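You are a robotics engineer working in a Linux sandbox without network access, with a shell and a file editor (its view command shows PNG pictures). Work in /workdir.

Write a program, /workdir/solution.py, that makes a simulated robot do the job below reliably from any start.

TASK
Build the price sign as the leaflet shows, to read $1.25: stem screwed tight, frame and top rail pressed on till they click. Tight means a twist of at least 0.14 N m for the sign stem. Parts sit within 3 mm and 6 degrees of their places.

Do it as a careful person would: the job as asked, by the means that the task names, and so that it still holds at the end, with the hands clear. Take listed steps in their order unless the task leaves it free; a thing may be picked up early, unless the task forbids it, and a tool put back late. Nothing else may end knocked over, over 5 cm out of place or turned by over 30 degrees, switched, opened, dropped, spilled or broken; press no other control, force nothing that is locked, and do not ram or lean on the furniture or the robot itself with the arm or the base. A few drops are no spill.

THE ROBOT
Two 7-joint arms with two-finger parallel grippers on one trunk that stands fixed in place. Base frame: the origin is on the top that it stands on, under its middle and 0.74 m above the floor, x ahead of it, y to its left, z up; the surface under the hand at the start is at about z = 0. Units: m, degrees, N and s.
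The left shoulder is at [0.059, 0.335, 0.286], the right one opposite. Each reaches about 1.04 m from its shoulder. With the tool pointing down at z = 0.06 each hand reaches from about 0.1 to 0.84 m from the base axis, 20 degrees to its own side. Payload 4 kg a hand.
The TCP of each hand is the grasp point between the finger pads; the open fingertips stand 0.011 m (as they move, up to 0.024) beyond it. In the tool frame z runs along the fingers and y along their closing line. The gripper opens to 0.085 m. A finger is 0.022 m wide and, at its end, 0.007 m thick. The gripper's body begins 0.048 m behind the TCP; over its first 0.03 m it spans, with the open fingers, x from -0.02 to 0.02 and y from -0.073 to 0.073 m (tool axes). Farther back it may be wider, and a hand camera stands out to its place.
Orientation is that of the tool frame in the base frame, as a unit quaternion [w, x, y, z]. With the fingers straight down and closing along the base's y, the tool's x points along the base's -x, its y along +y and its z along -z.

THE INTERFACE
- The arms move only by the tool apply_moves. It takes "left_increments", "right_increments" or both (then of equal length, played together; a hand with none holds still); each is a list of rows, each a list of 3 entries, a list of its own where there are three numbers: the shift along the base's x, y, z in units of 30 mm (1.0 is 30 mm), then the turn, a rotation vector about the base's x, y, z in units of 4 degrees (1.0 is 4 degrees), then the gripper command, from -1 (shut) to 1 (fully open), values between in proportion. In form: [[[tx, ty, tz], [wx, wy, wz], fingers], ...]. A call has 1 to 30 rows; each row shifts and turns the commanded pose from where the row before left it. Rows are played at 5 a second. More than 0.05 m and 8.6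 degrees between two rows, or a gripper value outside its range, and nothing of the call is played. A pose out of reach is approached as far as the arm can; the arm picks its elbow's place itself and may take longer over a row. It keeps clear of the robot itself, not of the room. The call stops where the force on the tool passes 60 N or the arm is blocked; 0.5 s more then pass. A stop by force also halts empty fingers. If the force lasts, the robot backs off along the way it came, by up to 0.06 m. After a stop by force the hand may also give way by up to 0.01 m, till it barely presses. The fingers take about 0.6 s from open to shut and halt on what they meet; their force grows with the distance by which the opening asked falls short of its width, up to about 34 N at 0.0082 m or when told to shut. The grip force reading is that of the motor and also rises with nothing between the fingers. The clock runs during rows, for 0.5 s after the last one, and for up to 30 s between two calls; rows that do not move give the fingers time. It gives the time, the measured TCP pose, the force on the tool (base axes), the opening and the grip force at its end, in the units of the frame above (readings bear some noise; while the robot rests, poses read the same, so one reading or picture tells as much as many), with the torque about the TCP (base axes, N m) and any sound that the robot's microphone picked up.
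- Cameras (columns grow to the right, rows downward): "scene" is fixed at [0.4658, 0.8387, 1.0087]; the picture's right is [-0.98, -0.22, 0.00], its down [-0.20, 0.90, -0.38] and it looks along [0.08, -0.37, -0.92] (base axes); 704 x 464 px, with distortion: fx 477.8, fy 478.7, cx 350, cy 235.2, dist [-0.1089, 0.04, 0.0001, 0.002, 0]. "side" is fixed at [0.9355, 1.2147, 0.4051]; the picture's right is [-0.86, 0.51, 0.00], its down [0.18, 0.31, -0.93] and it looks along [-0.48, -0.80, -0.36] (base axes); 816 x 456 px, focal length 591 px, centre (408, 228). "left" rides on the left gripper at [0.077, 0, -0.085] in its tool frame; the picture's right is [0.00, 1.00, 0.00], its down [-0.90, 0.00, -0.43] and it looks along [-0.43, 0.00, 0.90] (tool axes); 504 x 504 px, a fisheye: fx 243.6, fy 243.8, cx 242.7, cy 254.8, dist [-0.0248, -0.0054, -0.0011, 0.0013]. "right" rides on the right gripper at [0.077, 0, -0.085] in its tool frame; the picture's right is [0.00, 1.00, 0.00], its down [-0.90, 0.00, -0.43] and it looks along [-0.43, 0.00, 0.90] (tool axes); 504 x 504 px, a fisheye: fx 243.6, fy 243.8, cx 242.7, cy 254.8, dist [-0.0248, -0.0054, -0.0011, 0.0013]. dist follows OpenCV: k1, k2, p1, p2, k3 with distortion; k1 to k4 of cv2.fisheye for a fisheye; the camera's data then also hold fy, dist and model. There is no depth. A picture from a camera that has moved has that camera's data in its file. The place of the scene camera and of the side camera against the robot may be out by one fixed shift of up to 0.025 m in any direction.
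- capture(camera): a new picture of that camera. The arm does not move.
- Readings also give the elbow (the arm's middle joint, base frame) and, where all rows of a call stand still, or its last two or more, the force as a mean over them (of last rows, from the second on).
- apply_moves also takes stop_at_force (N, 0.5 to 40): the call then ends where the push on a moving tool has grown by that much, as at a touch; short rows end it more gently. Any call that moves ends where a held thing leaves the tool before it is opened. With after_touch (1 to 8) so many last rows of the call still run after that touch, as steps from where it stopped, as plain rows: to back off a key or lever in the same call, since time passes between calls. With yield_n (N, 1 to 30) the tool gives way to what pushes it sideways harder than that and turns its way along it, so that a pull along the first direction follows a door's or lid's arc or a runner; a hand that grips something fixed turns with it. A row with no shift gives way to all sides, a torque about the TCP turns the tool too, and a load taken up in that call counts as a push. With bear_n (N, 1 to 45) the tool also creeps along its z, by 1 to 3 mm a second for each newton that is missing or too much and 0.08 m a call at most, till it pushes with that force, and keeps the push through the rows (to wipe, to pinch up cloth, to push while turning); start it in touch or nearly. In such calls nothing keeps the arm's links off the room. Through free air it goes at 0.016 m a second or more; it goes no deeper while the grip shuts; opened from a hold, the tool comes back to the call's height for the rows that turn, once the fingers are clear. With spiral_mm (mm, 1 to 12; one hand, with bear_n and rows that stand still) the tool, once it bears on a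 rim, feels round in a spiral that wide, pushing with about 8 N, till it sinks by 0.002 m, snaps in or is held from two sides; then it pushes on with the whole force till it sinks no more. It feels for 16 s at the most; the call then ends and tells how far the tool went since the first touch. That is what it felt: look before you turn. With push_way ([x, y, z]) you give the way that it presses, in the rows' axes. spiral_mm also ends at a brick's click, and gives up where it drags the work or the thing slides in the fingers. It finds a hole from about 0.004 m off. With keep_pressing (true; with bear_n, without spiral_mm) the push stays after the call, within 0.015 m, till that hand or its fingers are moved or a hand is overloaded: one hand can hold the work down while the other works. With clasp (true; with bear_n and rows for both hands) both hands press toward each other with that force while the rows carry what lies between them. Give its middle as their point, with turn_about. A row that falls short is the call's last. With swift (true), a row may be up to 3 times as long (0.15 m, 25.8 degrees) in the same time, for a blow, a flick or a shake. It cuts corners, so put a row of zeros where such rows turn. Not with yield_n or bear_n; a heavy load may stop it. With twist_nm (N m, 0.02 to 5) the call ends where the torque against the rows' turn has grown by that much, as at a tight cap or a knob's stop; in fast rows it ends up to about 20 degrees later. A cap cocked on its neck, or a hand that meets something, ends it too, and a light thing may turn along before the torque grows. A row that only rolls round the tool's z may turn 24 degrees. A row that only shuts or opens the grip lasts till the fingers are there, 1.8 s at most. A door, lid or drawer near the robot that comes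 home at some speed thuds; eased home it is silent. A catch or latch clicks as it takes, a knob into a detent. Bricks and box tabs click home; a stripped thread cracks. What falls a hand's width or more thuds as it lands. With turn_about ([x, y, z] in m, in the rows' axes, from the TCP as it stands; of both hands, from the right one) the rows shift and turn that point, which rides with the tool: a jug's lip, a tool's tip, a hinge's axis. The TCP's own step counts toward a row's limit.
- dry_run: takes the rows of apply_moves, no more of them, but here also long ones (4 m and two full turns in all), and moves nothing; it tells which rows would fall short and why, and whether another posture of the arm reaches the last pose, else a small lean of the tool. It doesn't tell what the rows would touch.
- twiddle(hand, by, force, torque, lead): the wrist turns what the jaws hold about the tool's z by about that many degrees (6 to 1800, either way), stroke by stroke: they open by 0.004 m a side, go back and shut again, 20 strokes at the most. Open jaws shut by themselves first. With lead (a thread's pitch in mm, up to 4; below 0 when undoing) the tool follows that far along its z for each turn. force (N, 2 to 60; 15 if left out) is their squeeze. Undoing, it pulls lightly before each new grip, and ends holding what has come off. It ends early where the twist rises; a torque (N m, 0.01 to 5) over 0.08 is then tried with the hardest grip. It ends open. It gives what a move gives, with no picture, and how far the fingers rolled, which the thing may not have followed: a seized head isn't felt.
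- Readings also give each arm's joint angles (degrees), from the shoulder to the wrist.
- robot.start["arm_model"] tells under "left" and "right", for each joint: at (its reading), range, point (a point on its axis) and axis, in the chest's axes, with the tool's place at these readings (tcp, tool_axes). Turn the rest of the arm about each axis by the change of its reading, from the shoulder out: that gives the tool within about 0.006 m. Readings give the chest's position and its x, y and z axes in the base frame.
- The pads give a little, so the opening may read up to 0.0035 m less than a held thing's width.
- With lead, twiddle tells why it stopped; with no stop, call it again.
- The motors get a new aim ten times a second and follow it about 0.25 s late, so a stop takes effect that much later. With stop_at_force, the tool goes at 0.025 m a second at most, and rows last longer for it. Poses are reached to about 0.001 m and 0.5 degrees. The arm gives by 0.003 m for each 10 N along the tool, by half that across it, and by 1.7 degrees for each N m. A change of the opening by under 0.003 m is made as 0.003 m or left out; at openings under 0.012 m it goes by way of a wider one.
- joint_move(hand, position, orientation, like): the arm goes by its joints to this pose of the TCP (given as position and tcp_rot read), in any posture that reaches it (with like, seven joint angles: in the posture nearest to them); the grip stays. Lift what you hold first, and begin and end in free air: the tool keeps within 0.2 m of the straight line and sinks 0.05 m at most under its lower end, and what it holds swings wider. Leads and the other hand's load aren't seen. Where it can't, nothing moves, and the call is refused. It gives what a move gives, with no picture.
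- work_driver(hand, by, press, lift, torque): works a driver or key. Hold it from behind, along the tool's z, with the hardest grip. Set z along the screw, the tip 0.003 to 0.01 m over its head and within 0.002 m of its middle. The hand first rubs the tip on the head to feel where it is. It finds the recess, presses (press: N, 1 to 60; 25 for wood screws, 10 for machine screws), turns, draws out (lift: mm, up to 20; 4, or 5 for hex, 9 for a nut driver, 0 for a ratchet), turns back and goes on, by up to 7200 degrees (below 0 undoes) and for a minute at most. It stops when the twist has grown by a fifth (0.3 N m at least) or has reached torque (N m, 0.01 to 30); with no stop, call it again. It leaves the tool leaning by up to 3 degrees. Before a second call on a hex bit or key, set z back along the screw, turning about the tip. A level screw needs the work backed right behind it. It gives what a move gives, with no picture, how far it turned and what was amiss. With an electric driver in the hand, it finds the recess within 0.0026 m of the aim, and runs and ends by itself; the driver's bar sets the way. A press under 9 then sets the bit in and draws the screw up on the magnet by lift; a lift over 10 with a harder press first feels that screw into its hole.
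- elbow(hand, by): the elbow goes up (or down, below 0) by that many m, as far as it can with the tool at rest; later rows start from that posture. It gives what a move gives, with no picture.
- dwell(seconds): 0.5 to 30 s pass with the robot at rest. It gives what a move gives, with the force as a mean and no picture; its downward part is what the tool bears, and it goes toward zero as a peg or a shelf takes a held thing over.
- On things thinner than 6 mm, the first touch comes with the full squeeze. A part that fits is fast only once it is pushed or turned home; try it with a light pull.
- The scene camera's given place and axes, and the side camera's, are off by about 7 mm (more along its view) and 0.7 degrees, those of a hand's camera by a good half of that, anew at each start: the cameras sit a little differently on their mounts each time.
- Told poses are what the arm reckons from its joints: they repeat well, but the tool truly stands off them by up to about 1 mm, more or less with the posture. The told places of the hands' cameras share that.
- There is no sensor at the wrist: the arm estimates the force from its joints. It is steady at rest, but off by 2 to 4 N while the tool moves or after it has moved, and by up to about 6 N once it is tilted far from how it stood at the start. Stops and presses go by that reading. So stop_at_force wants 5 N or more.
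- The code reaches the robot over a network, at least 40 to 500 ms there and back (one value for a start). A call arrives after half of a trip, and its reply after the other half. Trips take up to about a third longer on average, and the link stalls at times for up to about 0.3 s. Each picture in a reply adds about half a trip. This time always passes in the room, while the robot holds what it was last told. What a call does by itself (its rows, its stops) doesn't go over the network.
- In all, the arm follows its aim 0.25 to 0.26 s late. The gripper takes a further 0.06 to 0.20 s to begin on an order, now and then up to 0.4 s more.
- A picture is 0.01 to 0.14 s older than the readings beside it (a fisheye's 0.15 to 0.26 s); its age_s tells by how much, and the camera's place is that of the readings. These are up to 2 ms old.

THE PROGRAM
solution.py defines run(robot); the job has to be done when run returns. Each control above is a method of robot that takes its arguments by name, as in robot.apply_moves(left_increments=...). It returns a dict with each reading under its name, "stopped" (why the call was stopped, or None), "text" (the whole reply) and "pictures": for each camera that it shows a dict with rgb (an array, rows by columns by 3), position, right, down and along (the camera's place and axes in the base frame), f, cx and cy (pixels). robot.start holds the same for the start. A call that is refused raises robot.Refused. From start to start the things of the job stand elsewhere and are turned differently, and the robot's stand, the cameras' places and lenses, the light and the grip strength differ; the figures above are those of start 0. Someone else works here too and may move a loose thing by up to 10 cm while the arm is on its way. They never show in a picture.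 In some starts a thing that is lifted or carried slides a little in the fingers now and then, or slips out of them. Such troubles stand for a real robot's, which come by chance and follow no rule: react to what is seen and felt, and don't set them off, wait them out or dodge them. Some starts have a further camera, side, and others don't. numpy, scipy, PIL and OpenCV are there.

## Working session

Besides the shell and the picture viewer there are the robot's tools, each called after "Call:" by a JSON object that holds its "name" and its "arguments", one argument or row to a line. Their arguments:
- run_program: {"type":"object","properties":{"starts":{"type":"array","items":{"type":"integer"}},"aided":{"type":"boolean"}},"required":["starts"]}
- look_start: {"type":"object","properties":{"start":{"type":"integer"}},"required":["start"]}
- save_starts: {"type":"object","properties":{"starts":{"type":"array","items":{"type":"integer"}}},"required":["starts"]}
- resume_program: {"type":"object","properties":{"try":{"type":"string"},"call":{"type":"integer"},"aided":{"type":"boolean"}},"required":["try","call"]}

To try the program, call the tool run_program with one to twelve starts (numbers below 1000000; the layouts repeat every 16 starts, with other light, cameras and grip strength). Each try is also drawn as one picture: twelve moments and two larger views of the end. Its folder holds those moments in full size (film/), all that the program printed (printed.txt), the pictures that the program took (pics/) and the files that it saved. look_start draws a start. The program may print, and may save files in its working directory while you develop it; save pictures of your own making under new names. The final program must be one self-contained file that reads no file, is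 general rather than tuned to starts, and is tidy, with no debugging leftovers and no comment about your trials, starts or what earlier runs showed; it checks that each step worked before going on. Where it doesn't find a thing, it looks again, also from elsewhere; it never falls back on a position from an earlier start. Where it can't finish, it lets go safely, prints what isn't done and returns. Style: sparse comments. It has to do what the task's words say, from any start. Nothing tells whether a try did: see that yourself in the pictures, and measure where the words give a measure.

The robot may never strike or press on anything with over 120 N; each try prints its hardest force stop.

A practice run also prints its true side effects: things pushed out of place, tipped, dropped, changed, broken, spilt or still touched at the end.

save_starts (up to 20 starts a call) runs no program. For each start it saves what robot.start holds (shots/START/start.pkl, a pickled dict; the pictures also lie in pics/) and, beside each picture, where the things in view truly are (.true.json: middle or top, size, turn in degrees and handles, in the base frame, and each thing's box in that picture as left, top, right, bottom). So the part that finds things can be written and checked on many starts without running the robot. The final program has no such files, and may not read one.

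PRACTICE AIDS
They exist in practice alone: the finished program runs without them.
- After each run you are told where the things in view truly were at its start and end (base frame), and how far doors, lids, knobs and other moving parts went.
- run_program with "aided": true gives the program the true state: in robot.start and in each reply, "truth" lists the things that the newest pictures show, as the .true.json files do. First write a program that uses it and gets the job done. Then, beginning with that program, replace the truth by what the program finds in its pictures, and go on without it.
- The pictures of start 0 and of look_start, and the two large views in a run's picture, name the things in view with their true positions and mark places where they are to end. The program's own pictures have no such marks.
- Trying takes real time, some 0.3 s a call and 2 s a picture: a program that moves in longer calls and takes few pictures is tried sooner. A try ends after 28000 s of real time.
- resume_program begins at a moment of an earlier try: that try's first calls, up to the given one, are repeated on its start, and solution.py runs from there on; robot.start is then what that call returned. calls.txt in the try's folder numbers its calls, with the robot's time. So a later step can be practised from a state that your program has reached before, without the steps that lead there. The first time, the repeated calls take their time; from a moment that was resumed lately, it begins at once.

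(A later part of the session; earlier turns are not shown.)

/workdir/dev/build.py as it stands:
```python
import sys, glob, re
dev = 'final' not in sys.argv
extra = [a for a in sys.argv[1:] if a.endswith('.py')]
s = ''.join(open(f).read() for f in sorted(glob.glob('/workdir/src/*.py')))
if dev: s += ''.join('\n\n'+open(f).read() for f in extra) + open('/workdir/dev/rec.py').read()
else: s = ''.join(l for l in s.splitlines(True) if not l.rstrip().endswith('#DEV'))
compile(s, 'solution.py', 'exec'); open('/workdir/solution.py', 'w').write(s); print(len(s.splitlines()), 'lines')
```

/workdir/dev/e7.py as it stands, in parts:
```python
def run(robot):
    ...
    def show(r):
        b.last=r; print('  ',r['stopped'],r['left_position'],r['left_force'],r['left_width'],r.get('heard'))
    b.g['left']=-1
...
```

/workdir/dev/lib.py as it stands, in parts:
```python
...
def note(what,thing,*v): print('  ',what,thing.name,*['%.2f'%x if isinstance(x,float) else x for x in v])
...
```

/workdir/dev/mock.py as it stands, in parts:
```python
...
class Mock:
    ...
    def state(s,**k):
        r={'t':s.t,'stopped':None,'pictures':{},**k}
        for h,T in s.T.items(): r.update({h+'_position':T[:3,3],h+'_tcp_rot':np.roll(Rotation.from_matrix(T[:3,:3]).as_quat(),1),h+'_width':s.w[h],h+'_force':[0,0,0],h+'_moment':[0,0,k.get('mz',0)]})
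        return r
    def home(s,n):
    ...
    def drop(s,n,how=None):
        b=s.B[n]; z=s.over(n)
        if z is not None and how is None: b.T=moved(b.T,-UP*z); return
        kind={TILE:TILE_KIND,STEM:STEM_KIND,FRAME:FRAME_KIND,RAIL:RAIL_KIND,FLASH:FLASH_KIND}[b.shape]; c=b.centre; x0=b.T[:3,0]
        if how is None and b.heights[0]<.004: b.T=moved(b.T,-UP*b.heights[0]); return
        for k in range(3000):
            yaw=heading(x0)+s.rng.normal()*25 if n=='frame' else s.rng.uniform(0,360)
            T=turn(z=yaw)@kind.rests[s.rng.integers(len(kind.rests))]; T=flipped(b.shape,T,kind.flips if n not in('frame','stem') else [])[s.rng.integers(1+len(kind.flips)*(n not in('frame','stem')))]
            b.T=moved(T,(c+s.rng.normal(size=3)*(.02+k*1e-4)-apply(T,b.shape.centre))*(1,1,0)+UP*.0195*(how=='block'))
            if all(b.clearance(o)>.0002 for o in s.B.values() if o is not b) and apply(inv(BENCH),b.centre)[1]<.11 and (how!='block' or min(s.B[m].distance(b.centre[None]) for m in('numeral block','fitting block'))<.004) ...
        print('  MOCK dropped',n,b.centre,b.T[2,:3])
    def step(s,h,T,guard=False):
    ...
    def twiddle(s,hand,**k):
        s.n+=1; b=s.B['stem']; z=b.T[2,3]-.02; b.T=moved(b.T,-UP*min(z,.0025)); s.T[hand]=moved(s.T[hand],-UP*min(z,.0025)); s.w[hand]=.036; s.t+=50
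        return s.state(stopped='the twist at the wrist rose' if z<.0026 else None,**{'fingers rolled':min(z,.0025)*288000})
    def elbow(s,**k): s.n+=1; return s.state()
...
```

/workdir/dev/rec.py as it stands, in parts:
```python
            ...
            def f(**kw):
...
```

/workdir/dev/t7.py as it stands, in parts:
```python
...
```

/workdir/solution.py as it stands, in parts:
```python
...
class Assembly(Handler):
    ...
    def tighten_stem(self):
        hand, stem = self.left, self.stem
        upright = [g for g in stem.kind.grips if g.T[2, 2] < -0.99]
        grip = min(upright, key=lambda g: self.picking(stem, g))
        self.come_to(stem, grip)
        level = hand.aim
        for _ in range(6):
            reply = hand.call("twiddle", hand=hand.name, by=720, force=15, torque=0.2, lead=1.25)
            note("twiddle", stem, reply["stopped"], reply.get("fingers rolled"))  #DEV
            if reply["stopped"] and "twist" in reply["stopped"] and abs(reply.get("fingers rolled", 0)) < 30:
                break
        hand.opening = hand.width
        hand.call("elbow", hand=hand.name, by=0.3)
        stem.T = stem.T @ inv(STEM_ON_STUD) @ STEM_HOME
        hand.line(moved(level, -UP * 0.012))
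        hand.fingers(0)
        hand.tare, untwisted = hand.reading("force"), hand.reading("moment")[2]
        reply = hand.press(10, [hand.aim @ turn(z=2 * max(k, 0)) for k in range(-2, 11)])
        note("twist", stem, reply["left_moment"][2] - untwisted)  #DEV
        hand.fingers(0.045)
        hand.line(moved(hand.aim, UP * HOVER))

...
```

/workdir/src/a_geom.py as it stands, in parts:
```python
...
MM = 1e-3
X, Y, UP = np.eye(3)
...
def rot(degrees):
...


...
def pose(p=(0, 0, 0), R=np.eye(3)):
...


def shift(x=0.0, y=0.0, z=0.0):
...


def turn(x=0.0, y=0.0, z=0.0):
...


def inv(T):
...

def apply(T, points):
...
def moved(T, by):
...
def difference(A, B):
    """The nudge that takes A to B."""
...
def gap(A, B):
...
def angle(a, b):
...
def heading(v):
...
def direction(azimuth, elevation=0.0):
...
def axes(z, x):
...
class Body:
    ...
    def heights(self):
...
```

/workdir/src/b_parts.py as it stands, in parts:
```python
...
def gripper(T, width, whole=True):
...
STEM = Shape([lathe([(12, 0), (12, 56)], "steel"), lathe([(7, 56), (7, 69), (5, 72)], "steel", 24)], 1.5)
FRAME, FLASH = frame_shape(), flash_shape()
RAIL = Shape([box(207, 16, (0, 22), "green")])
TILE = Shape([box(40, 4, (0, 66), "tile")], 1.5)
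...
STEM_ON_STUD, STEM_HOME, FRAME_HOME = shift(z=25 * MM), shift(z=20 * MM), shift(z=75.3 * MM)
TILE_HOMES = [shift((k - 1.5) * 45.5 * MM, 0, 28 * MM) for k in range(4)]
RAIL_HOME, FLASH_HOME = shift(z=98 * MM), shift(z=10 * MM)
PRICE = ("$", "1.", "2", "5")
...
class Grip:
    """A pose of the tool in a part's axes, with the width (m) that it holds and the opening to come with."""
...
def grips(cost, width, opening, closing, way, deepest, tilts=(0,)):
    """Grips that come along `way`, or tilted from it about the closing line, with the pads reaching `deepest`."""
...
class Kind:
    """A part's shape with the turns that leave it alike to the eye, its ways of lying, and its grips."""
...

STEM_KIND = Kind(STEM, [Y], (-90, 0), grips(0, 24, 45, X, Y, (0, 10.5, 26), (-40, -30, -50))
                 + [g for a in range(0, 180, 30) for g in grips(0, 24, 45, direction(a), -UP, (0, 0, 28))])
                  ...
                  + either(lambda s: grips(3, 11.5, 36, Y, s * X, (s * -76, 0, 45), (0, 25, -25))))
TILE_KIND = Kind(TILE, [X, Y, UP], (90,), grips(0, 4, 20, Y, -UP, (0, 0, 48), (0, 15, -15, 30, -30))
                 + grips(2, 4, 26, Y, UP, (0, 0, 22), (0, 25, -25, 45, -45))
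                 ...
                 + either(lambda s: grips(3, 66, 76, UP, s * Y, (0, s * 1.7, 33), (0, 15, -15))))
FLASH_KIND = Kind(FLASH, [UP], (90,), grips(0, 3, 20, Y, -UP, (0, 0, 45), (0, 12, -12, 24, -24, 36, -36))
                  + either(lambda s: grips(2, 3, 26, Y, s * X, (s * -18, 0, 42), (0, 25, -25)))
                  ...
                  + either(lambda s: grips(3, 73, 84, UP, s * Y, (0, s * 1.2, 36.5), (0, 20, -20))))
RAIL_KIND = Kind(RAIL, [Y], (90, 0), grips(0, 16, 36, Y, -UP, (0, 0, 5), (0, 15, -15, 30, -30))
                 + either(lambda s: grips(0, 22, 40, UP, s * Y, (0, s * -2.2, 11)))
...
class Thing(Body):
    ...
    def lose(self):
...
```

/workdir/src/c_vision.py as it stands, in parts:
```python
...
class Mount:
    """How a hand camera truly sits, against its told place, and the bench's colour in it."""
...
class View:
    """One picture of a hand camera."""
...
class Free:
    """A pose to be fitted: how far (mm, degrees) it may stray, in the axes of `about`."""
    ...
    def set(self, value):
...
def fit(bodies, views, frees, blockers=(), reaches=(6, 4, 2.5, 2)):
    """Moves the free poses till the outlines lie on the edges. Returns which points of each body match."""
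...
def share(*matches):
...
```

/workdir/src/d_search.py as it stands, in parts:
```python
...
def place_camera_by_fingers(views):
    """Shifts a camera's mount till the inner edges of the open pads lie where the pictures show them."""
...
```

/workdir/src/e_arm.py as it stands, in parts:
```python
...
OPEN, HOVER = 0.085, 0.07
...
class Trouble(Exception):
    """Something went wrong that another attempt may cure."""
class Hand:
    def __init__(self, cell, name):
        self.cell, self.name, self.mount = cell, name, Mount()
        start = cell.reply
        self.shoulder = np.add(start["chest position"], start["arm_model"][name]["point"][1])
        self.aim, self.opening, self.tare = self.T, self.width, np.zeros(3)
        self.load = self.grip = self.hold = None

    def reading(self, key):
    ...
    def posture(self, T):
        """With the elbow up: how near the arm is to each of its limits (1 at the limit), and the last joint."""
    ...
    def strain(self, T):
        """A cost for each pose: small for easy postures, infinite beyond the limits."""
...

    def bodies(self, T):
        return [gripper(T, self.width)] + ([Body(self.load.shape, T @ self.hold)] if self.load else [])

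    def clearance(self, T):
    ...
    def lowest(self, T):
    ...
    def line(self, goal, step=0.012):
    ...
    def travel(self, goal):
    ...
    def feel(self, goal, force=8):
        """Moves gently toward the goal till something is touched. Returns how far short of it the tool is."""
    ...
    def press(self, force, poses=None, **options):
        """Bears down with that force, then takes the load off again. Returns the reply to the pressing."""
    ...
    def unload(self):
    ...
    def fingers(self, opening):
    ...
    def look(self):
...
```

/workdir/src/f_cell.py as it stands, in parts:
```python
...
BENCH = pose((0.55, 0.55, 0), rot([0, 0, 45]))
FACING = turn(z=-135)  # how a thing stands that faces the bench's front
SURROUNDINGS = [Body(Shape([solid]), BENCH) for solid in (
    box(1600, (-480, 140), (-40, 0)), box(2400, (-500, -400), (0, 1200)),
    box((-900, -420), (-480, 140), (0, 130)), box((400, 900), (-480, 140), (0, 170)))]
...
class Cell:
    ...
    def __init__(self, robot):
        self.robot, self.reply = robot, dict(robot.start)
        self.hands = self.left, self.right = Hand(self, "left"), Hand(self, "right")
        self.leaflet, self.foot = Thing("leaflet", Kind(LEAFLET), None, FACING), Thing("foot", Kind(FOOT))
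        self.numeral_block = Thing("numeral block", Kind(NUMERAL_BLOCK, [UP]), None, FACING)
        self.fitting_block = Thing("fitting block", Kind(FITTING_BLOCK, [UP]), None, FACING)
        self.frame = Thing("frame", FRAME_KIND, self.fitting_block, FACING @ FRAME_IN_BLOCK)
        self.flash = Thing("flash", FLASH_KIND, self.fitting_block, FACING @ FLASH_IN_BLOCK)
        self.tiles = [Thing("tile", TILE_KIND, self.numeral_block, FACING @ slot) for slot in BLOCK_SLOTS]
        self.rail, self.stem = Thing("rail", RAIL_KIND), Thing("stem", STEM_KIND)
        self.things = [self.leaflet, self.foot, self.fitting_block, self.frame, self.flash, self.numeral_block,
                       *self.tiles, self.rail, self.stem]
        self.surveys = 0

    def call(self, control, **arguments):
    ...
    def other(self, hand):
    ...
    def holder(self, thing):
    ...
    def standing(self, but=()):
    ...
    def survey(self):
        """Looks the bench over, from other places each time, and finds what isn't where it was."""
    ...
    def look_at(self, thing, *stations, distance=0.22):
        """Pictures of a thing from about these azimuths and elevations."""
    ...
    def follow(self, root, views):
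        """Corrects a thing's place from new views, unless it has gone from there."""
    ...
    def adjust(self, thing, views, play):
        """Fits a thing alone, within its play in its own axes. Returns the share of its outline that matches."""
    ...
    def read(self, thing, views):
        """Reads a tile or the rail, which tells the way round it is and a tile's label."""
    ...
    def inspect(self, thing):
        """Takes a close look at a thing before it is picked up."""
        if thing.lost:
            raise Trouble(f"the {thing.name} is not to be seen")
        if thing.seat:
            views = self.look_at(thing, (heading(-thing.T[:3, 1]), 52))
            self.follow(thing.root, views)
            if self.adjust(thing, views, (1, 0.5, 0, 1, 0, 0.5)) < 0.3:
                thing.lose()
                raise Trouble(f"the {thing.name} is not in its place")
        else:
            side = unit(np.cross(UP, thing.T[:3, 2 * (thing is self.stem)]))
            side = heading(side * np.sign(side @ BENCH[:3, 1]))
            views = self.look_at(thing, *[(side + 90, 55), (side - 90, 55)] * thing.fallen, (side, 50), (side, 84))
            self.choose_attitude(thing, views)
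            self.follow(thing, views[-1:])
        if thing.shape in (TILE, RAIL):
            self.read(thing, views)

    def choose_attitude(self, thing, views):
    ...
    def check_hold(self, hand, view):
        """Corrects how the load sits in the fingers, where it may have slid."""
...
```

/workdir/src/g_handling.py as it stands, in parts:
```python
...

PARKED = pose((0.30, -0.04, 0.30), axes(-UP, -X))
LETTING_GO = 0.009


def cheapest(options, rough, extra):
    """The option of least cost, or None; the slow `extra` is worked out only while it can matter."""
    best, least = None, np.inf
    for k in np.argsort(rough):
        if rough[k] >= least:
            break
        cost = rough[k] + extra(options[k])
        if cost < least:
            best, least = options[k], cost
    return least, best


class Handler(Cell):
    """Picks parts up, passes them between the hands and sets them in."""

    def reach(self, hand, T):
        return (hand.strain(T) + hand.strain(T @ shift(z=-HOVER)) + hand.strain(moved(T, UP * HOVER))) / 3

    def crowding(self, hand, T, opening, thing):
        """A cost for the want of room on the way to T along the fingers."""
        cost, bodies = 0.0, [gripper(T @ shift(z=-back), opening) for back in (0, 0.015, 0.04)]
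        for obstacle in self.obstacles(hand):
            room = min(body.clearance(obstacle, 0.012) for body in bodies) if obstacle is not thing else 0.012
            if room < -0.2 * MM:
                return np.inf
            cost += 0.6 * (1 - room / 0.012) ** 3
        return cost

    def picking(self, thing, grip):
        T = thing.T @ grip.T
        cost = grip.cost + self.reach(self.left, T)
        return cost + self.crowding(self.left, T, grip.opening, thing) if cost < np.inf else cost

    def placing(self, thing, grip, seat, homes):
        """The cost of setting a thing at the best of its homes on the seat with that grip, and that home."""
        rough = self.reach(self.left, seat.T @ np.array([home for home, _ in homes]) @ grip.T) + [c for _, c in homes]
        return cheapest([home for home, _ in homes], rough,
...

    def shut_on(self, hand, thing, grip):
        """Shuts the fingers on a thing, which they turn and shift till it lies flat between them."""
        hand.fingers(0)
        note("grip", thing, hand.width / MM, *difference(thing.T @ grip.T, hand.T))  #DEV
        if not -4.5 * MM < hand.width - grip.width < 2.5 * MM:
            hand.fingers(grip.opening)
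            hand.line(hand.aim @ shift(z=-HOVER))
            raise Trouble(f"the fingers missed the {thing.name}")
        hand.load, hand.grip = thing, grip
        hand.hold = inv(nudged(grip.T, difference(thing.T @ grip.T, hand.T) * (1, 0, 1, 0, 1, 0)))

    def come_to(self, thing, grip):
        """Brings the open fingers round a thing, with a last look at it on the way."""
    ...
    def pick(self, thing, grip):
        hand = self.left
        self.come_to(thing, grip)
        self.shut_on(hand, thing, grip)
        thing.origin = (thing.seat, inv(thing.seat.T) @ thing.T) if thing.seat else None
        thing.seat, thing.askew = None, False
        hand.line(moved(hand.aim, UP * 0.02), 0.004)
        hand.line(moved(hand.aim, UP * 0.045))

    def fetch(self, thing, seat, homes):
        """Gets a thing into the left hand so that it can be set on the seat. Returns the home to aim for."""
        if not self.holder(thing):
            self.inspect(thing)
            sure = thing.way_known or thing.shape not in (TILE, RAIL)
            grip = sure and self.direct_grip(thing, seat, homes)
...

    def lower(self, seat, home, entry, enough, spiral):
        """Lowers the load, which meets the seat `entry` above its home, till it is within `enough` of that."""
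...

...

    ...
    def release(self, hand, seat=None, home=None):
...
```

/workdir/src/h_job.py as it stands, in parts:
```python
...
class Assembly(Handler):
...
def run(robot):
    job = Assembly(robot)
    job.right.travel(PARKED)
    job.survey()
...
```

```bash
cd /workdir/dev; cat > t17.py <<'E'
from mock import *
def jobfrom(k):
    m=Mock(k); j=Assembly(m); j.right.aim=PARKED
    for t in j.things:
        t.lost=False
        if t.name in m.B: t.T=m.B[t.name].T
    for t,n in zip(j.tiles,[n for n in m.B if n.startswith('tile')]): t.T=m.B[n].T; t.name=n; t.label=n[5:]
    return m,j
if __name__=='__main__':
    m,j=jobfrom(1); st=j.stem; c=st.centre
    T=turn(z=heading(st.T[:3,2])-90)@st.kind.rests[0]; st.T=moved(T,c-apply(T,STEM.centre)); print(st.T)
    homes = [(turn(z=a) @ STEM_ON_STUD, 0) for a in range(0, 360, 15)]
    for g in st.kind.grips[:6]:
        P=st.T@g.T; print(P[:3,2],j.left.posture(P)[0],j.reach(j.left,P),j.crowding(j.left,P,g.opening,st),j.placing(st,g,j.foot,homes)[0])
E
python t17.py
```

```text
[[ 0.96  0.    0.28  0.69]
 [-0.28  0.    0.96  0.65]
 [ 0.   -1.    0.    0.01]
 [ 0.    0.    0.    1.  ]]
[-0.18 -0.62 -0.77] [1.77 0.2  1.24 0.28] inf inf 0.9284174583265838
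[-0.18 -0.62 -0.77] [1.77 0.2  1.24 0.92] inf 0.2549974148311428 0.07826897079190788
[-0.14 -0.48 -0.87] [1.58 0.15 1.1  0.28] inf 0.21967295203974666 1.1410084951221309
[-0.14 -0.48 -0.87] [1.58 0.15 1.1  0.92] inf 0.21896599472147932 0.09151413954950971
[-0.21 -0.74 -0.64] [1.93 0.25 1.37 0.29] inf inf 0.7034573199866351
[-0.21 -0.74 -0.64] [1.93 0.25 1.37 0.91] inf inf 0.08217862236360025
```

```bash
cd /workdir; python - <<'E'
p='src/b_parts.py'; s=open(p).read()
s=s.replace("grips(0, 24, 45, X, Y, (0, 10.5, 26), (-40, -30, -50))","grips(0, 24, 45, X, Y, (0, 10.5, 28), (-40, -30, -50, -10, 15, 35))")
s=s.replace("TILE_KIND = Kind(TILE, [X, Y, UP], (90,)","TILE_KIND = Kind(TILE, [X, Y, UP], (90, -90)").replace("FLASH_KIND = Kind(FLASH, [UP], (90,)","FLASH_KIND = Kind(FLASH, [UP], (90, -90)").replace("RAIL_KIND = Kind(RAIL, [Y], (90, 0)","RAIL_KIND = Kind(RAIL, [Y], (90, -90, 0)")
open(p,'w').write(s)
p='src/g_handling.py'; s=open(p).read()
a=s.index("PARKED ="); b=s.index("    def shut_on")
s=s[:a]+'''PARKED = pose((0.30, -0.04, 0.30), axes(-UP, -X))
LETTING_GO = 0.009
SPOTS = apply(BENCH, [(x, y, 0) for x in np.arange(-0.33, 0.2, 0.04) for y in np.arange(-0.17, 0.06, 0.04)])
MEETINGS = np.array(list(itertools.product((0.36, 0.44, 0.52), (0.14, 0.26, 0.38), (0.2, 0.28))))


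def cheapest(options, rough, extra):
    """The least cost and its option; the slow `extra` is worked out only while it can matter."""
    best, least = None, np.inf
    for k in np.argsort(rough)[:400]:
        if rough[k] + 0.1 >= least:
            break
        cost = rough[k] + extra(options[k])
        if cost < least:
            best, least = options[k], cost
    return least, best


def scattered(shape, attitudes, places, along=(1, 1, 1)):
    """Every attitude with the shape's middle at every place."""
    centres = attitudes[:, :3, :3] @ shape.centre + attitudes[:, :3, 3]
    return moved(attitudes, (places[:, None] - centres) * along).reshape(-1, 4, 4)


@functools.lru_cache(None)
def apart(a, b):
    """Whether two hands can have these grips on one thing at a time."""
    return angle(a.T[:3, 2], b.T[:3, 2]) > 65 and all(
        gripper(a.T @ shift(z=-i), a.opening).clearance(gripper(b.T @ shift(z=-j), b.opening), 0.005) > 0.0025
        for i, j in ((0, 0), (0.025, 0), (0, 0.025)))


class Handler(Cell):
    """Picks parts up, changes the grip on them and sets them in."""

    def crowding(self, T, opening, thing):
        """A cost for the want of room on the way to T along the fingers."""
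        cost, bodies = 0.0, [gripper(T @ shift(z=-back), opening) for back in (0, 0.015, 0.04)]
        for obstacle in [*SURROUNDINGS, *self.standing([thing])]:
            room = min(body.clearance(obstacle, 0.012) for body in bodies)
            if room < -0.2 * MM:
                return np.inf
            cost += 0.6 * (1 - room / 0.012) ** 3
        return cost

    def picking(self, thing, grip):
        T = thing.T @ grip.T
        cost = grip.cost + self.left.reach(T)
        return cost + self.crowding(T, grip.opening, thing) if cost < np.inf else cost

    def placing(self, thing, grip, seat, homes):
        """The cost of setting a thing at the best of its homes on the seat with that grip, and that home."""
        places, costs = zip(*homes)
        return cheapest(places, self.left.reach(seat.T @ np.array(places) @ grip.T) + costs,
                        lambda home: self.crowding(seat.T @ home @ grip.T, grip.width + LETTING_GO, thing))

    def direct_grip(self, thing, seat, homes):
        """The best grip that both takes the thing from where it is and sets it in, or None."""
        def extra(grip):
            cost = self.crowding(thing.T @ grip.T, grip.opening, thing)
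            return cost + self.placing(thing, grip, seat, homes)[0] if cost < np.inf else cost

        return cheapest(thing.kind.grips, [g.cost + self.left.reach(thing.T @ g.T) for g in thing.kind.grips], extra)[1]

    def laying(self, thing, grip, onward=()):
        """The cost of laying a thing on the best free spot, where one of the onward grips can take it, and its pose."""
        def above_bench(rest, g):
            return gripper(rest @ g.T, g.opening).heights[0] > -1.5 * MM

        def extra(T):
            if min(Body(thing.shape, T).clearance(o) for o in self.standing([thing])) < 0.02 \\
                    or apply(inv(BENCH) @ T, thing.shape.corners)[:, 1].max() > 0.1:
                return np.inf
            return sum(self.crowding(moved(T, UP * 1.5 * MM) @ g.T, g.opening, thing) for g in [grip, *again[:1]])

        found = [(np.inf, None)]
        for rest in thing.kind.rests:
            again = sorted((g for g in onward if above_bench(rest, g)), key=onward.get) if onward else []
            if above_bench(rest, grip) and (again or not onward):
                poses = scattered(thing.shape, pose(R=rot(np.arange(0, 360, 15)[:, None] * UP)) @ rest, SPOTS, (1, 1, 0))
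                rough = sum(self.left.reach(poses @ g.T) for g in [grip, *again[:1]])
                found.append(cheapest(poses, rough + np.linalg.norm(poses[:, :3, 3] - thing.T[:3, 3], axis=1), extra))
        return min(found, key=lambda f: f[0])

    def meeting(self, thing, left, right):
        """The cost of the best pose of a thing in the air for both hands to have these grips on it, and that pose."""
        poses = scattered(thing.shape, pose(R=Rotation.random(900, random_state=0).as_matrix()), MEETINGS)
        poses = poses[(poses @ left.T)[:, 1, 2] < (poses @ right.T)[:, 1, 2] - 0.8]
        return cheapest(poses, self.left.reach(poses @ left.T) + self.right.reach(poses @ right.T),
                        lambda T: 5 * sum(self.crowding(moved(T, -UP * 0.03) @ g.T, OPEN, thing) for g in (left, right)))

    def relay(self, thing, first, onward):
        """The cost of the best way from the left hand's grip, by one of the right hand's, to an onward grip."""
        options = [(g, last) for g in thing.kind.grips if apart(first, g) for last in onward if apart(g, last)]
        return cheapest(options, [g.cost + onward[last] for g, last in options],
                        lambda way: self.meeting(thing, first, way[0])[0] + self.meeting(thing, way[1], way[0])[0])

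'''+s[b:]
a=s.index("    def fetch"); b=s.index("    def lower")
s=s[:a]+'''    def lay(self, T):
        """Lays the left hand's load on the bench."""
        hand, thing = self.left, self.left.load
        hand.travel(moved(T, UP * 0.05) @ inv(hand.hold))
        self.check_hold(hand, hand.look())
        goal = T @ inv(hand.hold)
        hand.line(moved(goal, UP * 0.008))
        hand.feel(moved(goal, -UP * 2 * MM))
        self.release(hand)
        thing.T = T

    def meet(self, thing, guest, grip):
        """Brings the other hand before the held thing, ready for that grip, and returns its view of it."""
        host = self.other(guest)
        T = self.meeting(thing, *[grip if hand is guest else host.grip for hand in self.hands])[1]
        if T is None:
            raise Trouble(f"the hands can't meet at the {thing.name}")
        guest.fingers(grip.opening)
        if np.linalg.norm(guest.aim[:3, 3] - host.aim[:3, 3]) < 0.2:
            guest.travel(guest.waiting)
        host.travel(T @ host.grip.T)
        guest.travel(T @ grip.T @ shift(z=-HOVER))
        view = guest.look()
        free = Free([thing], (2, 0.5, 3, 0.3, 3, 0.3), host.T @ shift(z=0.012))
        matched = share(fit([thing], [view], [free], [gripper(host.T, host.width)], (12, 8, 5, 3, 2))[thing])
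        note("meet", thing, matched, *free.value)  #DEV
        if matched < 0.4:
            free.set(0)
        return view

    def show(self, thing):
        """Shows the faces of the held thing to the right hand's camera till it is read."""
        hand = self.left
        facing = [Grip(pose(thing.shape.centre + s * Y * 0.1, axes(-s * Y, x)) @ turn(y=25) @ shift(-0.04), 0, OPEN, 0)
                  for s in (1, -1) for x in (X, -X, UP, -UP)]
        for side in sorted((facing[:4], facing[4:]), key=lambda side: side[0].T[:3, 2] @ hand.grip.T[:3, 2]):
            grip = min(side, key=lambda g: self.meeting(thing, hand.grip, g)[0] if apart(hand.grip, g) else np.inf)
            view = self.meet(thing, self.right, grip)
            before = thing.T
            self.read(thing, [view])
            change = inv(before) @ thing.T
            hand.hold, hand.grip = hand.hold @ change, Grip(inv(change) @ hand.grip.T, hand.grip.width, hand.grip.opening, 0)
            if thing.way_known:
                return
        raise Trouble(f"the {thing.name} can't be read")

    def hand_over(self, thing, taker, grip):
        giver = self.other(taker)
        self.meet(thing, taker, grip)
        goal = thing.T @ grip.T
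        taker.line(goal @ shift(z=0.02 - HOVER))
        if taker.feel(goal, 10) > 3 * MM:
            taker.line(taker.aim @ shift(z=-0.05))
            raise Trouble(f"the {taker.name} hand can't get at the {thing.name}")
        self.shut_on(taker, thing, grip)
        giver.load = None
        giver.fingers(giver.grip.opening)
        giver.line(giver.aim @ shift(z=-HOVER))

    def take(self, thing, seat, homes):
        """Picks a thing up; where no grip from there will set it in, it is first laid somewhere handier."""
        self.inspect(thing)
        grip = thing.way_known and self.direct_grip(thing, seat, homes)
        if grip:
            return self.pick(thing, grip)
        onward = self.setting_grips(thing, seat, homes)
        options = sorted((cost, k) for k, g in enumerate(thing.kind.grips) if (cost := self.picking(thing, g)) < np.inf)
        options = [thing.kind.grips[k] for _, k in options[:8]]
        for grip in options if thing.way_known and onward else ():
            T = self.laying(thing, grip, onward)[1]
            if T is not None:
                self.pick(thing, grip)
                return self.lay(T)
        for grip in options:
            if self.relay(thing, grip, onward)[1]:
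                return self.pick(thing, grip)
        raise Trouble(f"the {thing.name} can't be gripped where it is")

    def setting_grips(self, thing, seat, homes):
        return {g: cost for g in thing.kind.grips if (cost := g.cost + self.placing(thing, g, seat, homes)[0]) < np.inf}

    def fetch(self, thing, seat, homes):
        """Gets a thing into the left hand so that it can be set on the seat. Returns the home to aim for."""
        for _ in range(5):
            if not self.holder(thing):
                self.take(thing, seat, homes)
            elif not thing.way_known:
                self.show(thing)
            elif self.right.load:
                onward = self.setting_grips(thing, seat, homes)
                options = [g for g in onward if apart(self.right.grip, g)]
                grip = cheapest(options, [onward[g] for g in options], lambda g: self.meeting(thing, g, self.right.grip)[0])[1]
                if grip is None:
                    break
                self.hand_over(thing, self.left, grip)
            elif (home := self.placing(thing, self.left.grip, seat, homes)[1]) is not None:
                self.park()
                return home
            elif way := self.relay(thing, self.left.grip, self.setting_grips(thing, seat, homes))[1]:
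                self.hand_over(thing, self.right, way[0])
            else:
                break
        raise Trouble(f"no grip on the {thing.name} will set it in")

    def park(self):
        if gap(self.right.aim, self.right.waiting)[0] > 0.01:
            self.right.travel(self.right.waiting)

'''+s[b:]
s=s.replace("PARKED = pose((0.30, -0.04, 0.30), axes(-UP, -X))\n","")
open(p,'w').write(s)
p='src/e_arm.py'; s=open(p).read()
s=s.replace('''    def bodies(self, T):''','''    def reach(self, T):
        """The strain of working at each pose, coming from behind it and leaving upward."""
        return (self.strain(T) + self.strain(T @ shift(z=-HOVER)) + self.strain(moved(T, UP * HOVER))) / 3

    def bodies(self, T):''').replace('''    def __init__(self, cell, name):
        self.cell, self.name, self.mount = cell, name, Mount()
''','''    def __init__(self, cell, name, waiting):
        self.cell, self.name, self.mount = cell, name, Mount()
        self.waiting = pose(waiting, axes(-UP, X))
''')
open(p,'w').write(s)
p='src/f_cell.py'; s=open(p).read()
s=s.replace('Hand(self, "left"), Hand(self, "right")','Hand(self, "left", (0.38, 0.6, 0.3)), Hand(self, "right", (0.3, -0.04, 0.3))')
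s=s.replace("""        if thing.shape in (TILE, RAIL):
            self.read(thing, views)
""","""        thing.way_known = True
        if thing.shape in (TILE, RAIL):
            self.read(thing, views)
""")
open(p,'w').write(s)
p='src/h_job.py'; s=open(p).read()
s=s.replace("job.right.travel(PARKED)","job.park()")
open(p,'w').write(s)
E
cd dev; sed -i 's/j.right.aim=PARKED/j.right.aim=j.right.waiting/' t17.py; python - <<'E'
from t17 import *
m,j=jobfrom(1)
for x in (X,-X,Y,-Y): print(j.right.posture(pose((.3,-.04,.3),axes(-UP,x))),j.left.posture(pose((.38,.6,.3),axes(-UP,x))))
E
```

```text
(array([0.06, 0.  , 0.25, 0.34]), np.float64(51.204611650541764)) (array([0.08, 0.  , 0.28, 0.26]), np.float64(39.49872682247863))
(array([0.06, 0.  , 0.25, 0.86]), np.float64(-128.79538834945825)) (array([0.08, 0.  , 0.28, 0.94]), np.float64(-140.5012731775214))
(array([0.06, 0.  , 0.25, 0.26]), np.float64(-38.79538834940227)) (array([0.08, 0.  , 0.28, 0.34]), np.float64(-50.50127317746512))
(array([0.06, 0.  , 0.25, 0.94]), np.float64(141.20461165059774)) (array([0.08, 0.  , 0.28, 0.86]), np.float64(129.49872682253488))
```

```bash
cd /workdir; python - <<'E'
p='src/g_handling.py'; s=open(p).read()
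s=s.replace("        thing.origin = (thing.seat, inv(thing.seat.T) @ thing.T) if thing.seat else None\n","")
s+='''
    def put_down(self, hand):
        """Gets rid of the load on a free spot, as gently as the grip allows."""
        thing = hand.load
        T = self.laying(thing, hand.grip)[1] if hand is self.left else None
        if T is not None:
            return self.lay(T)
        attitudes = pose(R=rot(np.arange(0, 360, 15)[:, None] * UP)) @ thing.T
        poses = scattered(thing.shape, attitudes, SPOTS + UP * 0.1) @ inv(hand.hold)
        T = cheapest(poses, hand.reach(poses), lambda T: 100 * (0.03 - min(
            body.clearance(o) for body in hand.bodies(moved(T, -UP * hand.lowest(T))) for o in self.standing())))[1]
        if T is not None:
            hand.travel(T)
        hand.feel(moved(hand.aim, -UP * hand.lowest(hand.aim)))
        self.release(hand)
        thing.lose()

    def recover(self):
        """Draws the hands back and finds out afresh where everything is."""
        for hand in self.hands:
            hand.unload()
            if not hand.load and hand.clearance(hand.aim) < 0.005:
                hand.fingers(max(hand.opening, hand.width + LETTING_GO * (hand.width > 0.002)))
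                hand.feel(hand.aim @ shift(z=-0.04), 15)
        self.park()
        self.survey()
'''
open(p,'w').write(s)
E
cat > src/h_job.py <<'E'


# ---------------------------------------------------------------- the job

TIGHT = 0.2
RAIL_RESTING = shift(z=4.5 * MM) @ RAIL_HOME
STEM_HOMES = [(turn(z=a) @ STEM_ON_STUD, 0) for a in range(0, 360, 15)]
RAIL_HOMES = [(RAIL_RESTING @ turn(z=a), 0) for a in (0, 180)]
FLASH_HOMES = [(FLASH_HOME @ turn(z=a), 0) for a in (0, 180)]
STEM_TURNING = [g for a in range(0, 180, 15) for g in grips(0, 24, 45, direction(a), -UP, (0, 0, 24))]
RAIL_PRESSING = grips(0, 0, 0, Y, -UP, (0, 0, 22), (0, 10, -10))


def tile_homes(label):
    """A tile's place in the frame and, for grips that don't fit in there, the place to let it slide in from."""
    home = TILE_HOMES[PRICE.index(label)]
    return [(home, 0), (shift(z=28 * MM) @ home, 3)]


class Assembly(Handler):
    """The leaflet's steps. Each goes on from wherever an earlier attempt at it left off."""

    def find_parts(self):
        if not self.surveys:
            place_camera_by_fingers([View(self.robot.start["pictures"]["right"], self.right.width, self.right.mount)])
            self.park()
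            self.survey()
        missing = [t.name for t in self.things if t.lost and t.root is t and t is not self.leaflet]
        if missing:
            raise Trouble(f"not found: {', '.join(missing)}")

    def examine(self, thing, within):
        """Looks at the sign and makes sure that a part sits where it is thought to."""
        front = (self.frame.T if self.frame.root is self.foot else FACING)[:3, 1]
        views = self.look_at(thing, (heading(-front), 28), distance=0.2)
        self.follow(self.foot, views)
        home = thing.T
        matched = self.adjust(thing, views, (2, 0, 4, 0, 2, 0))
        (off, turned), thing.T = gap(home, thing.T), home
        if thing.shape in (TILE, RAIL):
            self.read(thing, views)
        if matched < 0.3 or off > within or turned > 4 or thing.T[2, 2] < 0:
            thing.lose()
            raise Trouble(f"the {thing.name} does not sit as it should")

    def fit_stem(self):
        hand, stem = self.left, self.stem
        if stem.seat is not self.foot:
            home = self.fetch(stem, self.foot, STEM_HOMES)
            self.lower(self.foot, home, 7 * MM, 2.5 * MM, 4)
            self.release(hand, self.foot, home)
            self.examine(stem, 8 * MM)
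        self.come_to(stem, min(STEM_TURNING, key=lambda g: self.picking(stem, g)))
        level = hand.aim
        for _ in range(6):
            reply = hand.call("twiddle", hand=hand.name, by=720, force=15, torque=TIGHT, lead=1.25)
            note("twiddle", stem, reply["stopped"], reply.get("fingers rolled"))  #DEV
            if "twist" in (reply["stopped"] or "") and abs(reply.get("fingers rolled", 0)) < 30:
                break
        hand.opening = hand.width
        hand.call("elbow", hand=hand.name, by=0.3)
        hand.line(moved(level, -UP * 0.008))
        hand.fingers(0)
        hand.tare, untwisted = hand.reading("force"), hand.reading("moment")[2]
        twist = hand.press(10, [hand.aim @ turn(z=2 * max(k, 0)) for k in range(-2, 11)])["left_moment"][2] - untwisted
        note("twist", stem, twist)  #DEV
        hand.fingers(0.045)
        hand.line(moved(hand.aim, UP * HOVER))
        if twist < TIGHT:
            raise Trouble("the stem is not tight")
        stem.T = moved(stem.T, UP * (STEM_HOME - stem.T)[2, 3])

    def sign_yaw(self):
        """The frame's home: facing the bench's front, or as near to that as leaves room for the later steps."""
        frame, before = self.frame, self.frame.T
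        homes = [inv(self.foot.T) @ pose(self.foot.T[:3, 3]) @ FACING @ turn(z=a) @ FRAME_HOME for a in (0, 15, -15, 30, -30)]
        rail = Body(RAIL, before)
        later = [(t, frame, tile_homes(t.label)[:1]) for t in self.tiles if t.label in PRICE]
        later += [(self.rail, frame, RAIL_HOMES), (self.flash, rail, FLASH_HOMES)]
        snags = []
        for home in homes:
            frame.T = self.foot.T @ home
            rail.T = frame.T @ RAIL_HOME
            snags.append(sum(self.direct_grip(*step) is None for step in later))
            if not snags[-1]:
                break
        frame.T = before
        note("snags", frame, *snags)  #DEV
        return [(home, 10 * n + k) for k, (home, n) in enumerate(zip(homes, snags + [2] * len(homes)))]

    def fit_frame(self):
        hand, frame = self.left, self.frame
        home = self.fetch(frame, self.foot, self.sign_yaw())
        self.lower(self.foot, home, 17 * MM, 8 * MM, 4)
        clicked = self.click()
        self.release(hand, self.foot, home)
        if not clicked:
            self.examine(frame, 2 * MM)

    def click(self):
        for force in (28, 42):
            reply = self.left.press(force)
            note("press", self.frame, reply.get("heard"), reply["left_position"][2] / MM)  #DEV
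            if reply.get("heard"):
                return True
        return False

    def read_tiles(self):
        block = self.numeral_block
        for turned in (0, 180):
            views = self.look_at(block, (heading(-block.T[:3, 1]) + turned, 52), distance=0.26)
            self.follow(block, views)
            for tile in self.tiles:
                if not tile.way_known:
                    self.read(tile, views)
            if set(PRICE) <= {t.label for t in self.tiles}:
                return
        raise Trouble("the tiles of the price can't be told from the others")

    def fit_tile(self, label):
        tile, homes = next(t for t in self.tiles if t.label == label), tile_homes(label)
        if tile.seat is not self.frame:
            home = self.fetch(tile, self.frame, homes)
            self.lower(self.frame, home, 46 * MM - (home - homes[0][0])[2, 3], 8 * MM, 3)
            self.release(self.left, self.frame, homes[0][0])
        self.examine(tile, 3 * MM)

    def fit_rail(self):
        hand, rail = self.left, self.rail
        if rail.seat is not self.frame:
            home = self.fetch(rail, self.frame, RAIL_HOMES)
            self.lower(self.frame, home, 5.5 * MM, 2.5 * MM, 3)
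            self.release(hand, self.frame, home)
            self.examine(rail, 5 * MM)
        grip = min(RAIL_PRESSING, key=lambda g: self.picking(rail, g))
        hand.fingers(0)
        hand.travel(moved(rail.T @ grip.T, UP * 0.045))
        self.follow(self.foot, [hand.look()])
        hand.line(moved(rail.T @ grip.T, UP * 0.008))
        hand.feel(moved(rail.T @ grip.T, -UP * 0.006))
        note("touch", rail, *difference(rail.T @ grip.T, hand.T))  #DEV
        for force in (20, 30, 42):
            reply = hand.press(force)
            note("press", rail, reply.get("heard"), *difference(rail.T @ grip.T, hand.T))  #DEV
        hand.line(moved(hand.aim, UP * 0.04))
        rail.T = moved(rail.T, UP * (self.frame.T @ RAIL_HOME - rail.T)[2, 3])
        self.examine(rail, 2 * MM)

    def fit_flash(self):
        if self.flash.seat is not self.rail:
            home = self.fetch(self.flash, self.rail, FLASH_HOMES)
            self.lower(self.rail, home, 12 * MM, 4 * MM, 3)
            self.release(self.left, self.rail, home)
        self.examine(self.flash, 3 * MM)

    def attempt(self, step, *arguments):
        for tries in range(5):
            try:
                if tries:
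                    self.recover()
                step(*arguments)
                return True
            except Trouble as trouble:
                print(f"Trouble: {trouble}")
                note("TROUBLE", self.foot, trouble)  #DEV
        return False

    def build(self):
        """Goes through the steps. Returns those that are not done."""
        steps = {"find the parts": (self.find_parts,), "read the tiles": (self.read_tiles,),
                 "screw the stem on": (self.fit_stem,), "press the frame on": (self.fit_frame,),
                 **{f"put tile {label} in": (self.fit_tile, label) for label in PRICE},
                 "press the rail on": (self.fit_rail,), "put the flash in": (self.fit_flash,)}
        for name in list(steps):
            if not self.attempt(*steps[name]):
                break
            del steps[name]
        return list(steps)


def run(robot):
    job = Assembly(robot)
    undone = job.build()
    for hand in job.hands:
        if hand.load:
            job.put_down(hand)
    job.left.travel(job.left.waiting)
    print("Not done: " + "; ".join(undone) if undone else "The sign is built.")
E
python dev/build.py; cd dev; export OMP_NUM_THREADS=1 OPENBLAS_NUM_THREADS=1; python mock.py 1 > /tmp/a.txt & python mock.py 8 > /tmp/b.txt; wait; cat /tmp/a.txt /tmp/b.txt
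```

```text
1708 lines
== 1
Trouble: the tile $ does not sit as it should
Trouble: the tile $ does not sit as it should
Trouble: the tile $ does not sit as it should
Trouble: the tile $ does not sit as it should
Trouble: the tile $ is not to be seen
Not done: put tile $ in; put tile 1. in; put tile 2 in; put tile 5 in; press the rail on; put the flash in
   BAD ['stem', 'frame', 'rail', 'flash', '1.', '2', '5'] calls 235 pics 70 sim 537 cpu 54
== 8
Trouble: the tile $ does not sit as it should
Trouble: the tile $ does not sit as it should
Trouble: the tile $ does not sit as it should
Trouble: the tile $ does not sit as it should
Trouble: the tile $ does not sit as it should
Not done: put tile $ in; put tile 1. in; put tile 2 in; put tile 5 in; press the rail on; put the flash in
   BAD ['stem', 'frame', 'rail', 'flash', '1.', '2', '5'] calls 260 pics 78 sim 568 cpu 60
```

```bash
cd /workdir/dev; grep -v -E "candidate|located" /tmp/mock_8.txt | head -48 | cut -c1-110
```

```text
#13 follow numeral block 0.95 0.40 -0.60 0.00 0.00 0.00 0.08
#13 read tile 1. 0.97 0.45 0.37
#13 read tile 2 0.97 0.59 0.54
#13 read tile 7 0.96 0.58 0.53
#13 read tile $ 0.96 0.10 0.00
#13 read tile 5 0.97 0.73 0.50
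#13 read tile 9 0.97 0.68 0.62
#17 attitude stem 0.97 0.55 0.11 0.16
#17 follow stem 0.97 -0.12 0.00 -0.09 0.00 0.02 -0.00
#20 follow stem 0.97 -0.36 0.00 0.10 0.00 0.13 -0.00
#23 grip stem 23.50 -0.00 -0.00 0.50 -0.00 0.00 -0.00
#27 hold stem 0.94 0.16 0.02 -0.42 0.24 0.51 0.82
#36 attitude stem 0.97 0.56 0.11 0.13
#36 follow stem 0.97 -0.15 0.00 -0.27 0.00 -0.07 0.00
#39 follow stem 0.97 0.12 0.00 0.10 0.00 0.04 -0.00
#42 grip stem 24.50 0.00 -0.00 0.50 0.00 -0.00 0.00
#46 hold stem 0.02 0.03 -0.11 0.03 1.96 2.56 2.96
#46 follow foot 0.74 0.03 -0.22 0.00 0.00 0.00 0.46
#48 hold stem 0.16 2.00 1.51 0.94 0.82 2.07 2.75
#48 follow foot 0.55 0.07 -0.21 0.00 0.00 0.00 -0.24
#49 aim stem 0.00 0.00 0.00 0.00 -0.00 0.00
#50 felt stem 0.99
#55 follow foot 0.90 -0.05 0.13 0.00 0.00 0.00 -0.08
#55 adjust stem 0.77 -0.06 -0.00 0.71 0.00 0.12 -0.00
#58 follow foot 0.94 0.21 0.12 0.00 0.00 0.00 0.16
#61 twiddle stem None 720.00
#62 twiddle stem the twist at the wrist rose 720.00
#63 twiddle stem the twist at the wrist rose 0.00
#67 twist stem 0.33
#69 snags frame 1 1 1 1 2
#71 follow fitting block 0.95 -0.43 -0.50 0.00 0.00 0.00 0.01
#71 adjust frame 0.96 0.06 0.10 0.00 0.10 -0.00 0.02
#74 follow fitting block 0.96 -0.10 0.37 0.00 0.00 0.00 -0.00
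#77 grip frame 11.50 -0.00 0.00 0.50 -0.00 0.00 -0.00
#81 hold frame 0.93 0.23 -0.49 -0.06 0.28 0.94 0.80
#81 follow foot 0.98 0.11 0.51 0.00 0.00 0.00 -0.08
#83 hold frame 0.93 0.06 0.23 -0.06 0.29 0.96 0.79
#83 follow foot 0.96 0.07 -0.08 0.00 0.00 0.00 -0.06
#84 aim frame 0.00 0.00 0.00 -0.00 0.00 0.00
#85 felt frame 5.81
#86 press frame snap 142.05
#91 follow numeral block 0.96 0.24 0.06 0.00 0.00 0.00 -0.02
#91 adjust tile $ 0.92 0.03 0.08 0.00 -0.39 0.00 -0.03
#91 read tile $ $ 0.95 0.11 0.00
#95 follow numeral block 0.98 -1.37 0.68 0.00 0.00 0.00 -0.00
#98 grip tile $ 4.00 0.00 0.00 0.50 -0.00 -0.00 0.00
#102 hold tile $ 0.96 -0.11 0.21 -0.46 1.37 1.25 1.25
#102 follow foot 0.96 -0.63 -0.23 0.00 0.00 0.00 -0.01
```

```bash
cd /workdir; python - <<'E'
p='dev/mock.py'; s=open(p).read()
s=s.replace("if z is not None and how is None: b.T=moved(b.T,-UP*z); return","if z is not None and how is None: b.T=moved(b.T,-UP*max(z,0)); return")
open(p,'w').write(s)
p='src/h_job.py'; s=open(p).read()
s=s.replace("""        later = [(t, frame, tile_homes(t.label)[:1]) for t in self.tiles if t.label in PRICE]
        later += [(self.rail, frame, RAIL_HOMES), (self.flash, rail, FLASH_HOMES)]
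""","""        later = [(t, frame, tile_homes(t.label)[:1]) for t in self.tiles if t.label in PRICE]
        later.append((self.flash, rail, FLASH_HOMES))
""").replace("""            snags.append(sum(self.direct_grip(*step) is None for step in later))
""","""            snags.append(sum(self.direct_grip(*step) is None for step in later)
                         + all(abs(g.T[2, 2]) > 0.5 for g in self.setting_grips(self.rail, frame, RAIL_HOMES)))
""")
open(p,'w').write(s)
E
python dev/build.py; cd dev; export OMP_NUM_THREADS=1 OPENBLAS_NUM_THREADS=1; python mock.py 1 > /tmp/a.txt & python mock.py 8 > /tmp/b.txt; wait; cat /tmp/a.txt /tmp/b.txt; grep snags /tmp/mock_[18].txt
```

```text
1709 lines
== 1
  MOCK BUMP left rail 205
The sign is built.
   OK [] calls 232 pics 54 sim 558 cpu 40
== 8
  MOCK BUMP left rail 213
The sign is built.
   OK [] calls 240 pics 56 sim 562 cpu 63
/tmp/mock_1.txt:#72 snags frame 0
/tmp/mock_8.txt:#69 snags frame 0
```

Call:
{"name": "run_program", "arguments": {
  "starts": [1],
  "aided": true
}}

```text
start 1: the program ran to its end; ended at 506 s after 192 calls; force stops 0; side effects: tile dollar is still touched; picture: runs/017_start1/film.png
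truly, at the start (base frame, m): sign foot middle [0.619, 0.431, 0.016], turned -151.0 degrees; sale flash middle [0.791, 0.645, 0.044], turned -145.0 degrees; dollar tile middle [0.399, 0.307, 0.038], turned -143.0 degrees; numeral one tile middle [0.498, 0.294, 0.038], turned -143.0 degrees; numeral two tile middle [0.441, 0.251, 0.038], turned -143.0 degrees; numeral five tile middle [0.415, 0.406, 0.038], turned -143.0 degrees; sign stem middle [0.696, 0.687, 0.012], turned 74.0 degrees; sign frame middle [0.802, 0.561, 0.059], turned -145.0 degrees; top rail middle [0.586, 0.705, 0.008], turned 25.0 degrees; numeral nine tile middle [0.357, 0.363, 0.038], turned -143.0 degrees; numeral seven tile middle [0.456, 0.35, 0.038], turned -143.0 degrees; orange t-shirt middle [0.089, 0.135, 0.035], its own corners (two of the hem, then the upper outer ends) [[0.007, 0.193, 0.002], [0.052, 0.114, 0.001], [0.088, 0.036, 0.001], [0.12, 0.222, 0.001]], the middle of its top edge [0.185, 0.094, 0.01], 22% lying open; numeral block middle [0.428, 0.328, 0.01], turned -143.0 degrees
truly, at the end (base frame, m): sign foot middle [0.625, 0.429, 0.016], turned -144.0 degrees; sale flash middle [0.791, 0.645, 0.044], turned -145.0 degrees; dollar tile middle [0.657, 0.622, 0.277], turned -153.0 degrees; numeral one tile middle [0.498, 0.294, 0.038], turned -143.0 degrees; numeral two tile middle [0.44, 0.251, 0.038], turned -143.0 degrees; numeral five tile middle [0.414, 0.406, 0.038], turned -143.0 degrees; sign stem middle [0.625, 0.429, 0.056], turned 144.0 degrees; sign frame middle [0.625, 0.429, 0.129], turned -128.0 degrees; top rail middle [0.586, 0.705, 0.008], turned 25.0 degrees; fitting block middle [0.779, 0.593, 0.01], turned -145.0 degrees; orange t-shirt middle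 [0.089, 0.135, 0.035], its own corners (two of the hem, then the upper outer ends) [[0.007, 0.193, 0.002], [0.052, 0.114, 0.001], [0.088, 0.036, 0.001], [0.12, 0.222, 0.001]], the middle of its top edge [0.185, 0.094, 0.01], 22% lying open; numeral seven tile middle [0.456, 0.35, 0.038], turned -143.0 degrees; square post middle [0.946, 0.784, 0.083], turned -135.0 degrees; leaflet middle [0.741, 0.265, 0.133], turned -134.0 degrees; square post middle [0.98, 0.75, 0.083], turned -135.0 degrees; loop hook middle [0.877, 0.871, 0.031], turned 135.0 degrees
Trouble: the tile $ does not go in
Trouble: the tile $ does not go in
Trouble: the left arm has no free way
Trouble: the left arm did not reach its aim
Trouble: the left arm did not reach its aim
Traceback (most recent call last):
  File "solution.py", line 1703, in run
    _run(Proxy())
    ~~~~^^^^^^^^^
  File "solution.py", line 1652, in run
    job.put_down(hand)
    ~~~~~~~~~~~~^^^^^^
  File "solution.py", line 1452, in put_down
    hand.travel(T)
    ~~~~~~~~~~~^^^
  File "solution.py", line 898, in travel
    self.go(way)
    ~~~~~~~^^^^^
  File "solution.py", line 889, in go
    raise Trouble(f"the {self.name} arm did not reach its aim")
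<run_path>.Trouble: the left arm did not reach its aim

REAL 707 s, CPU 26 s, SIM 506 s
```

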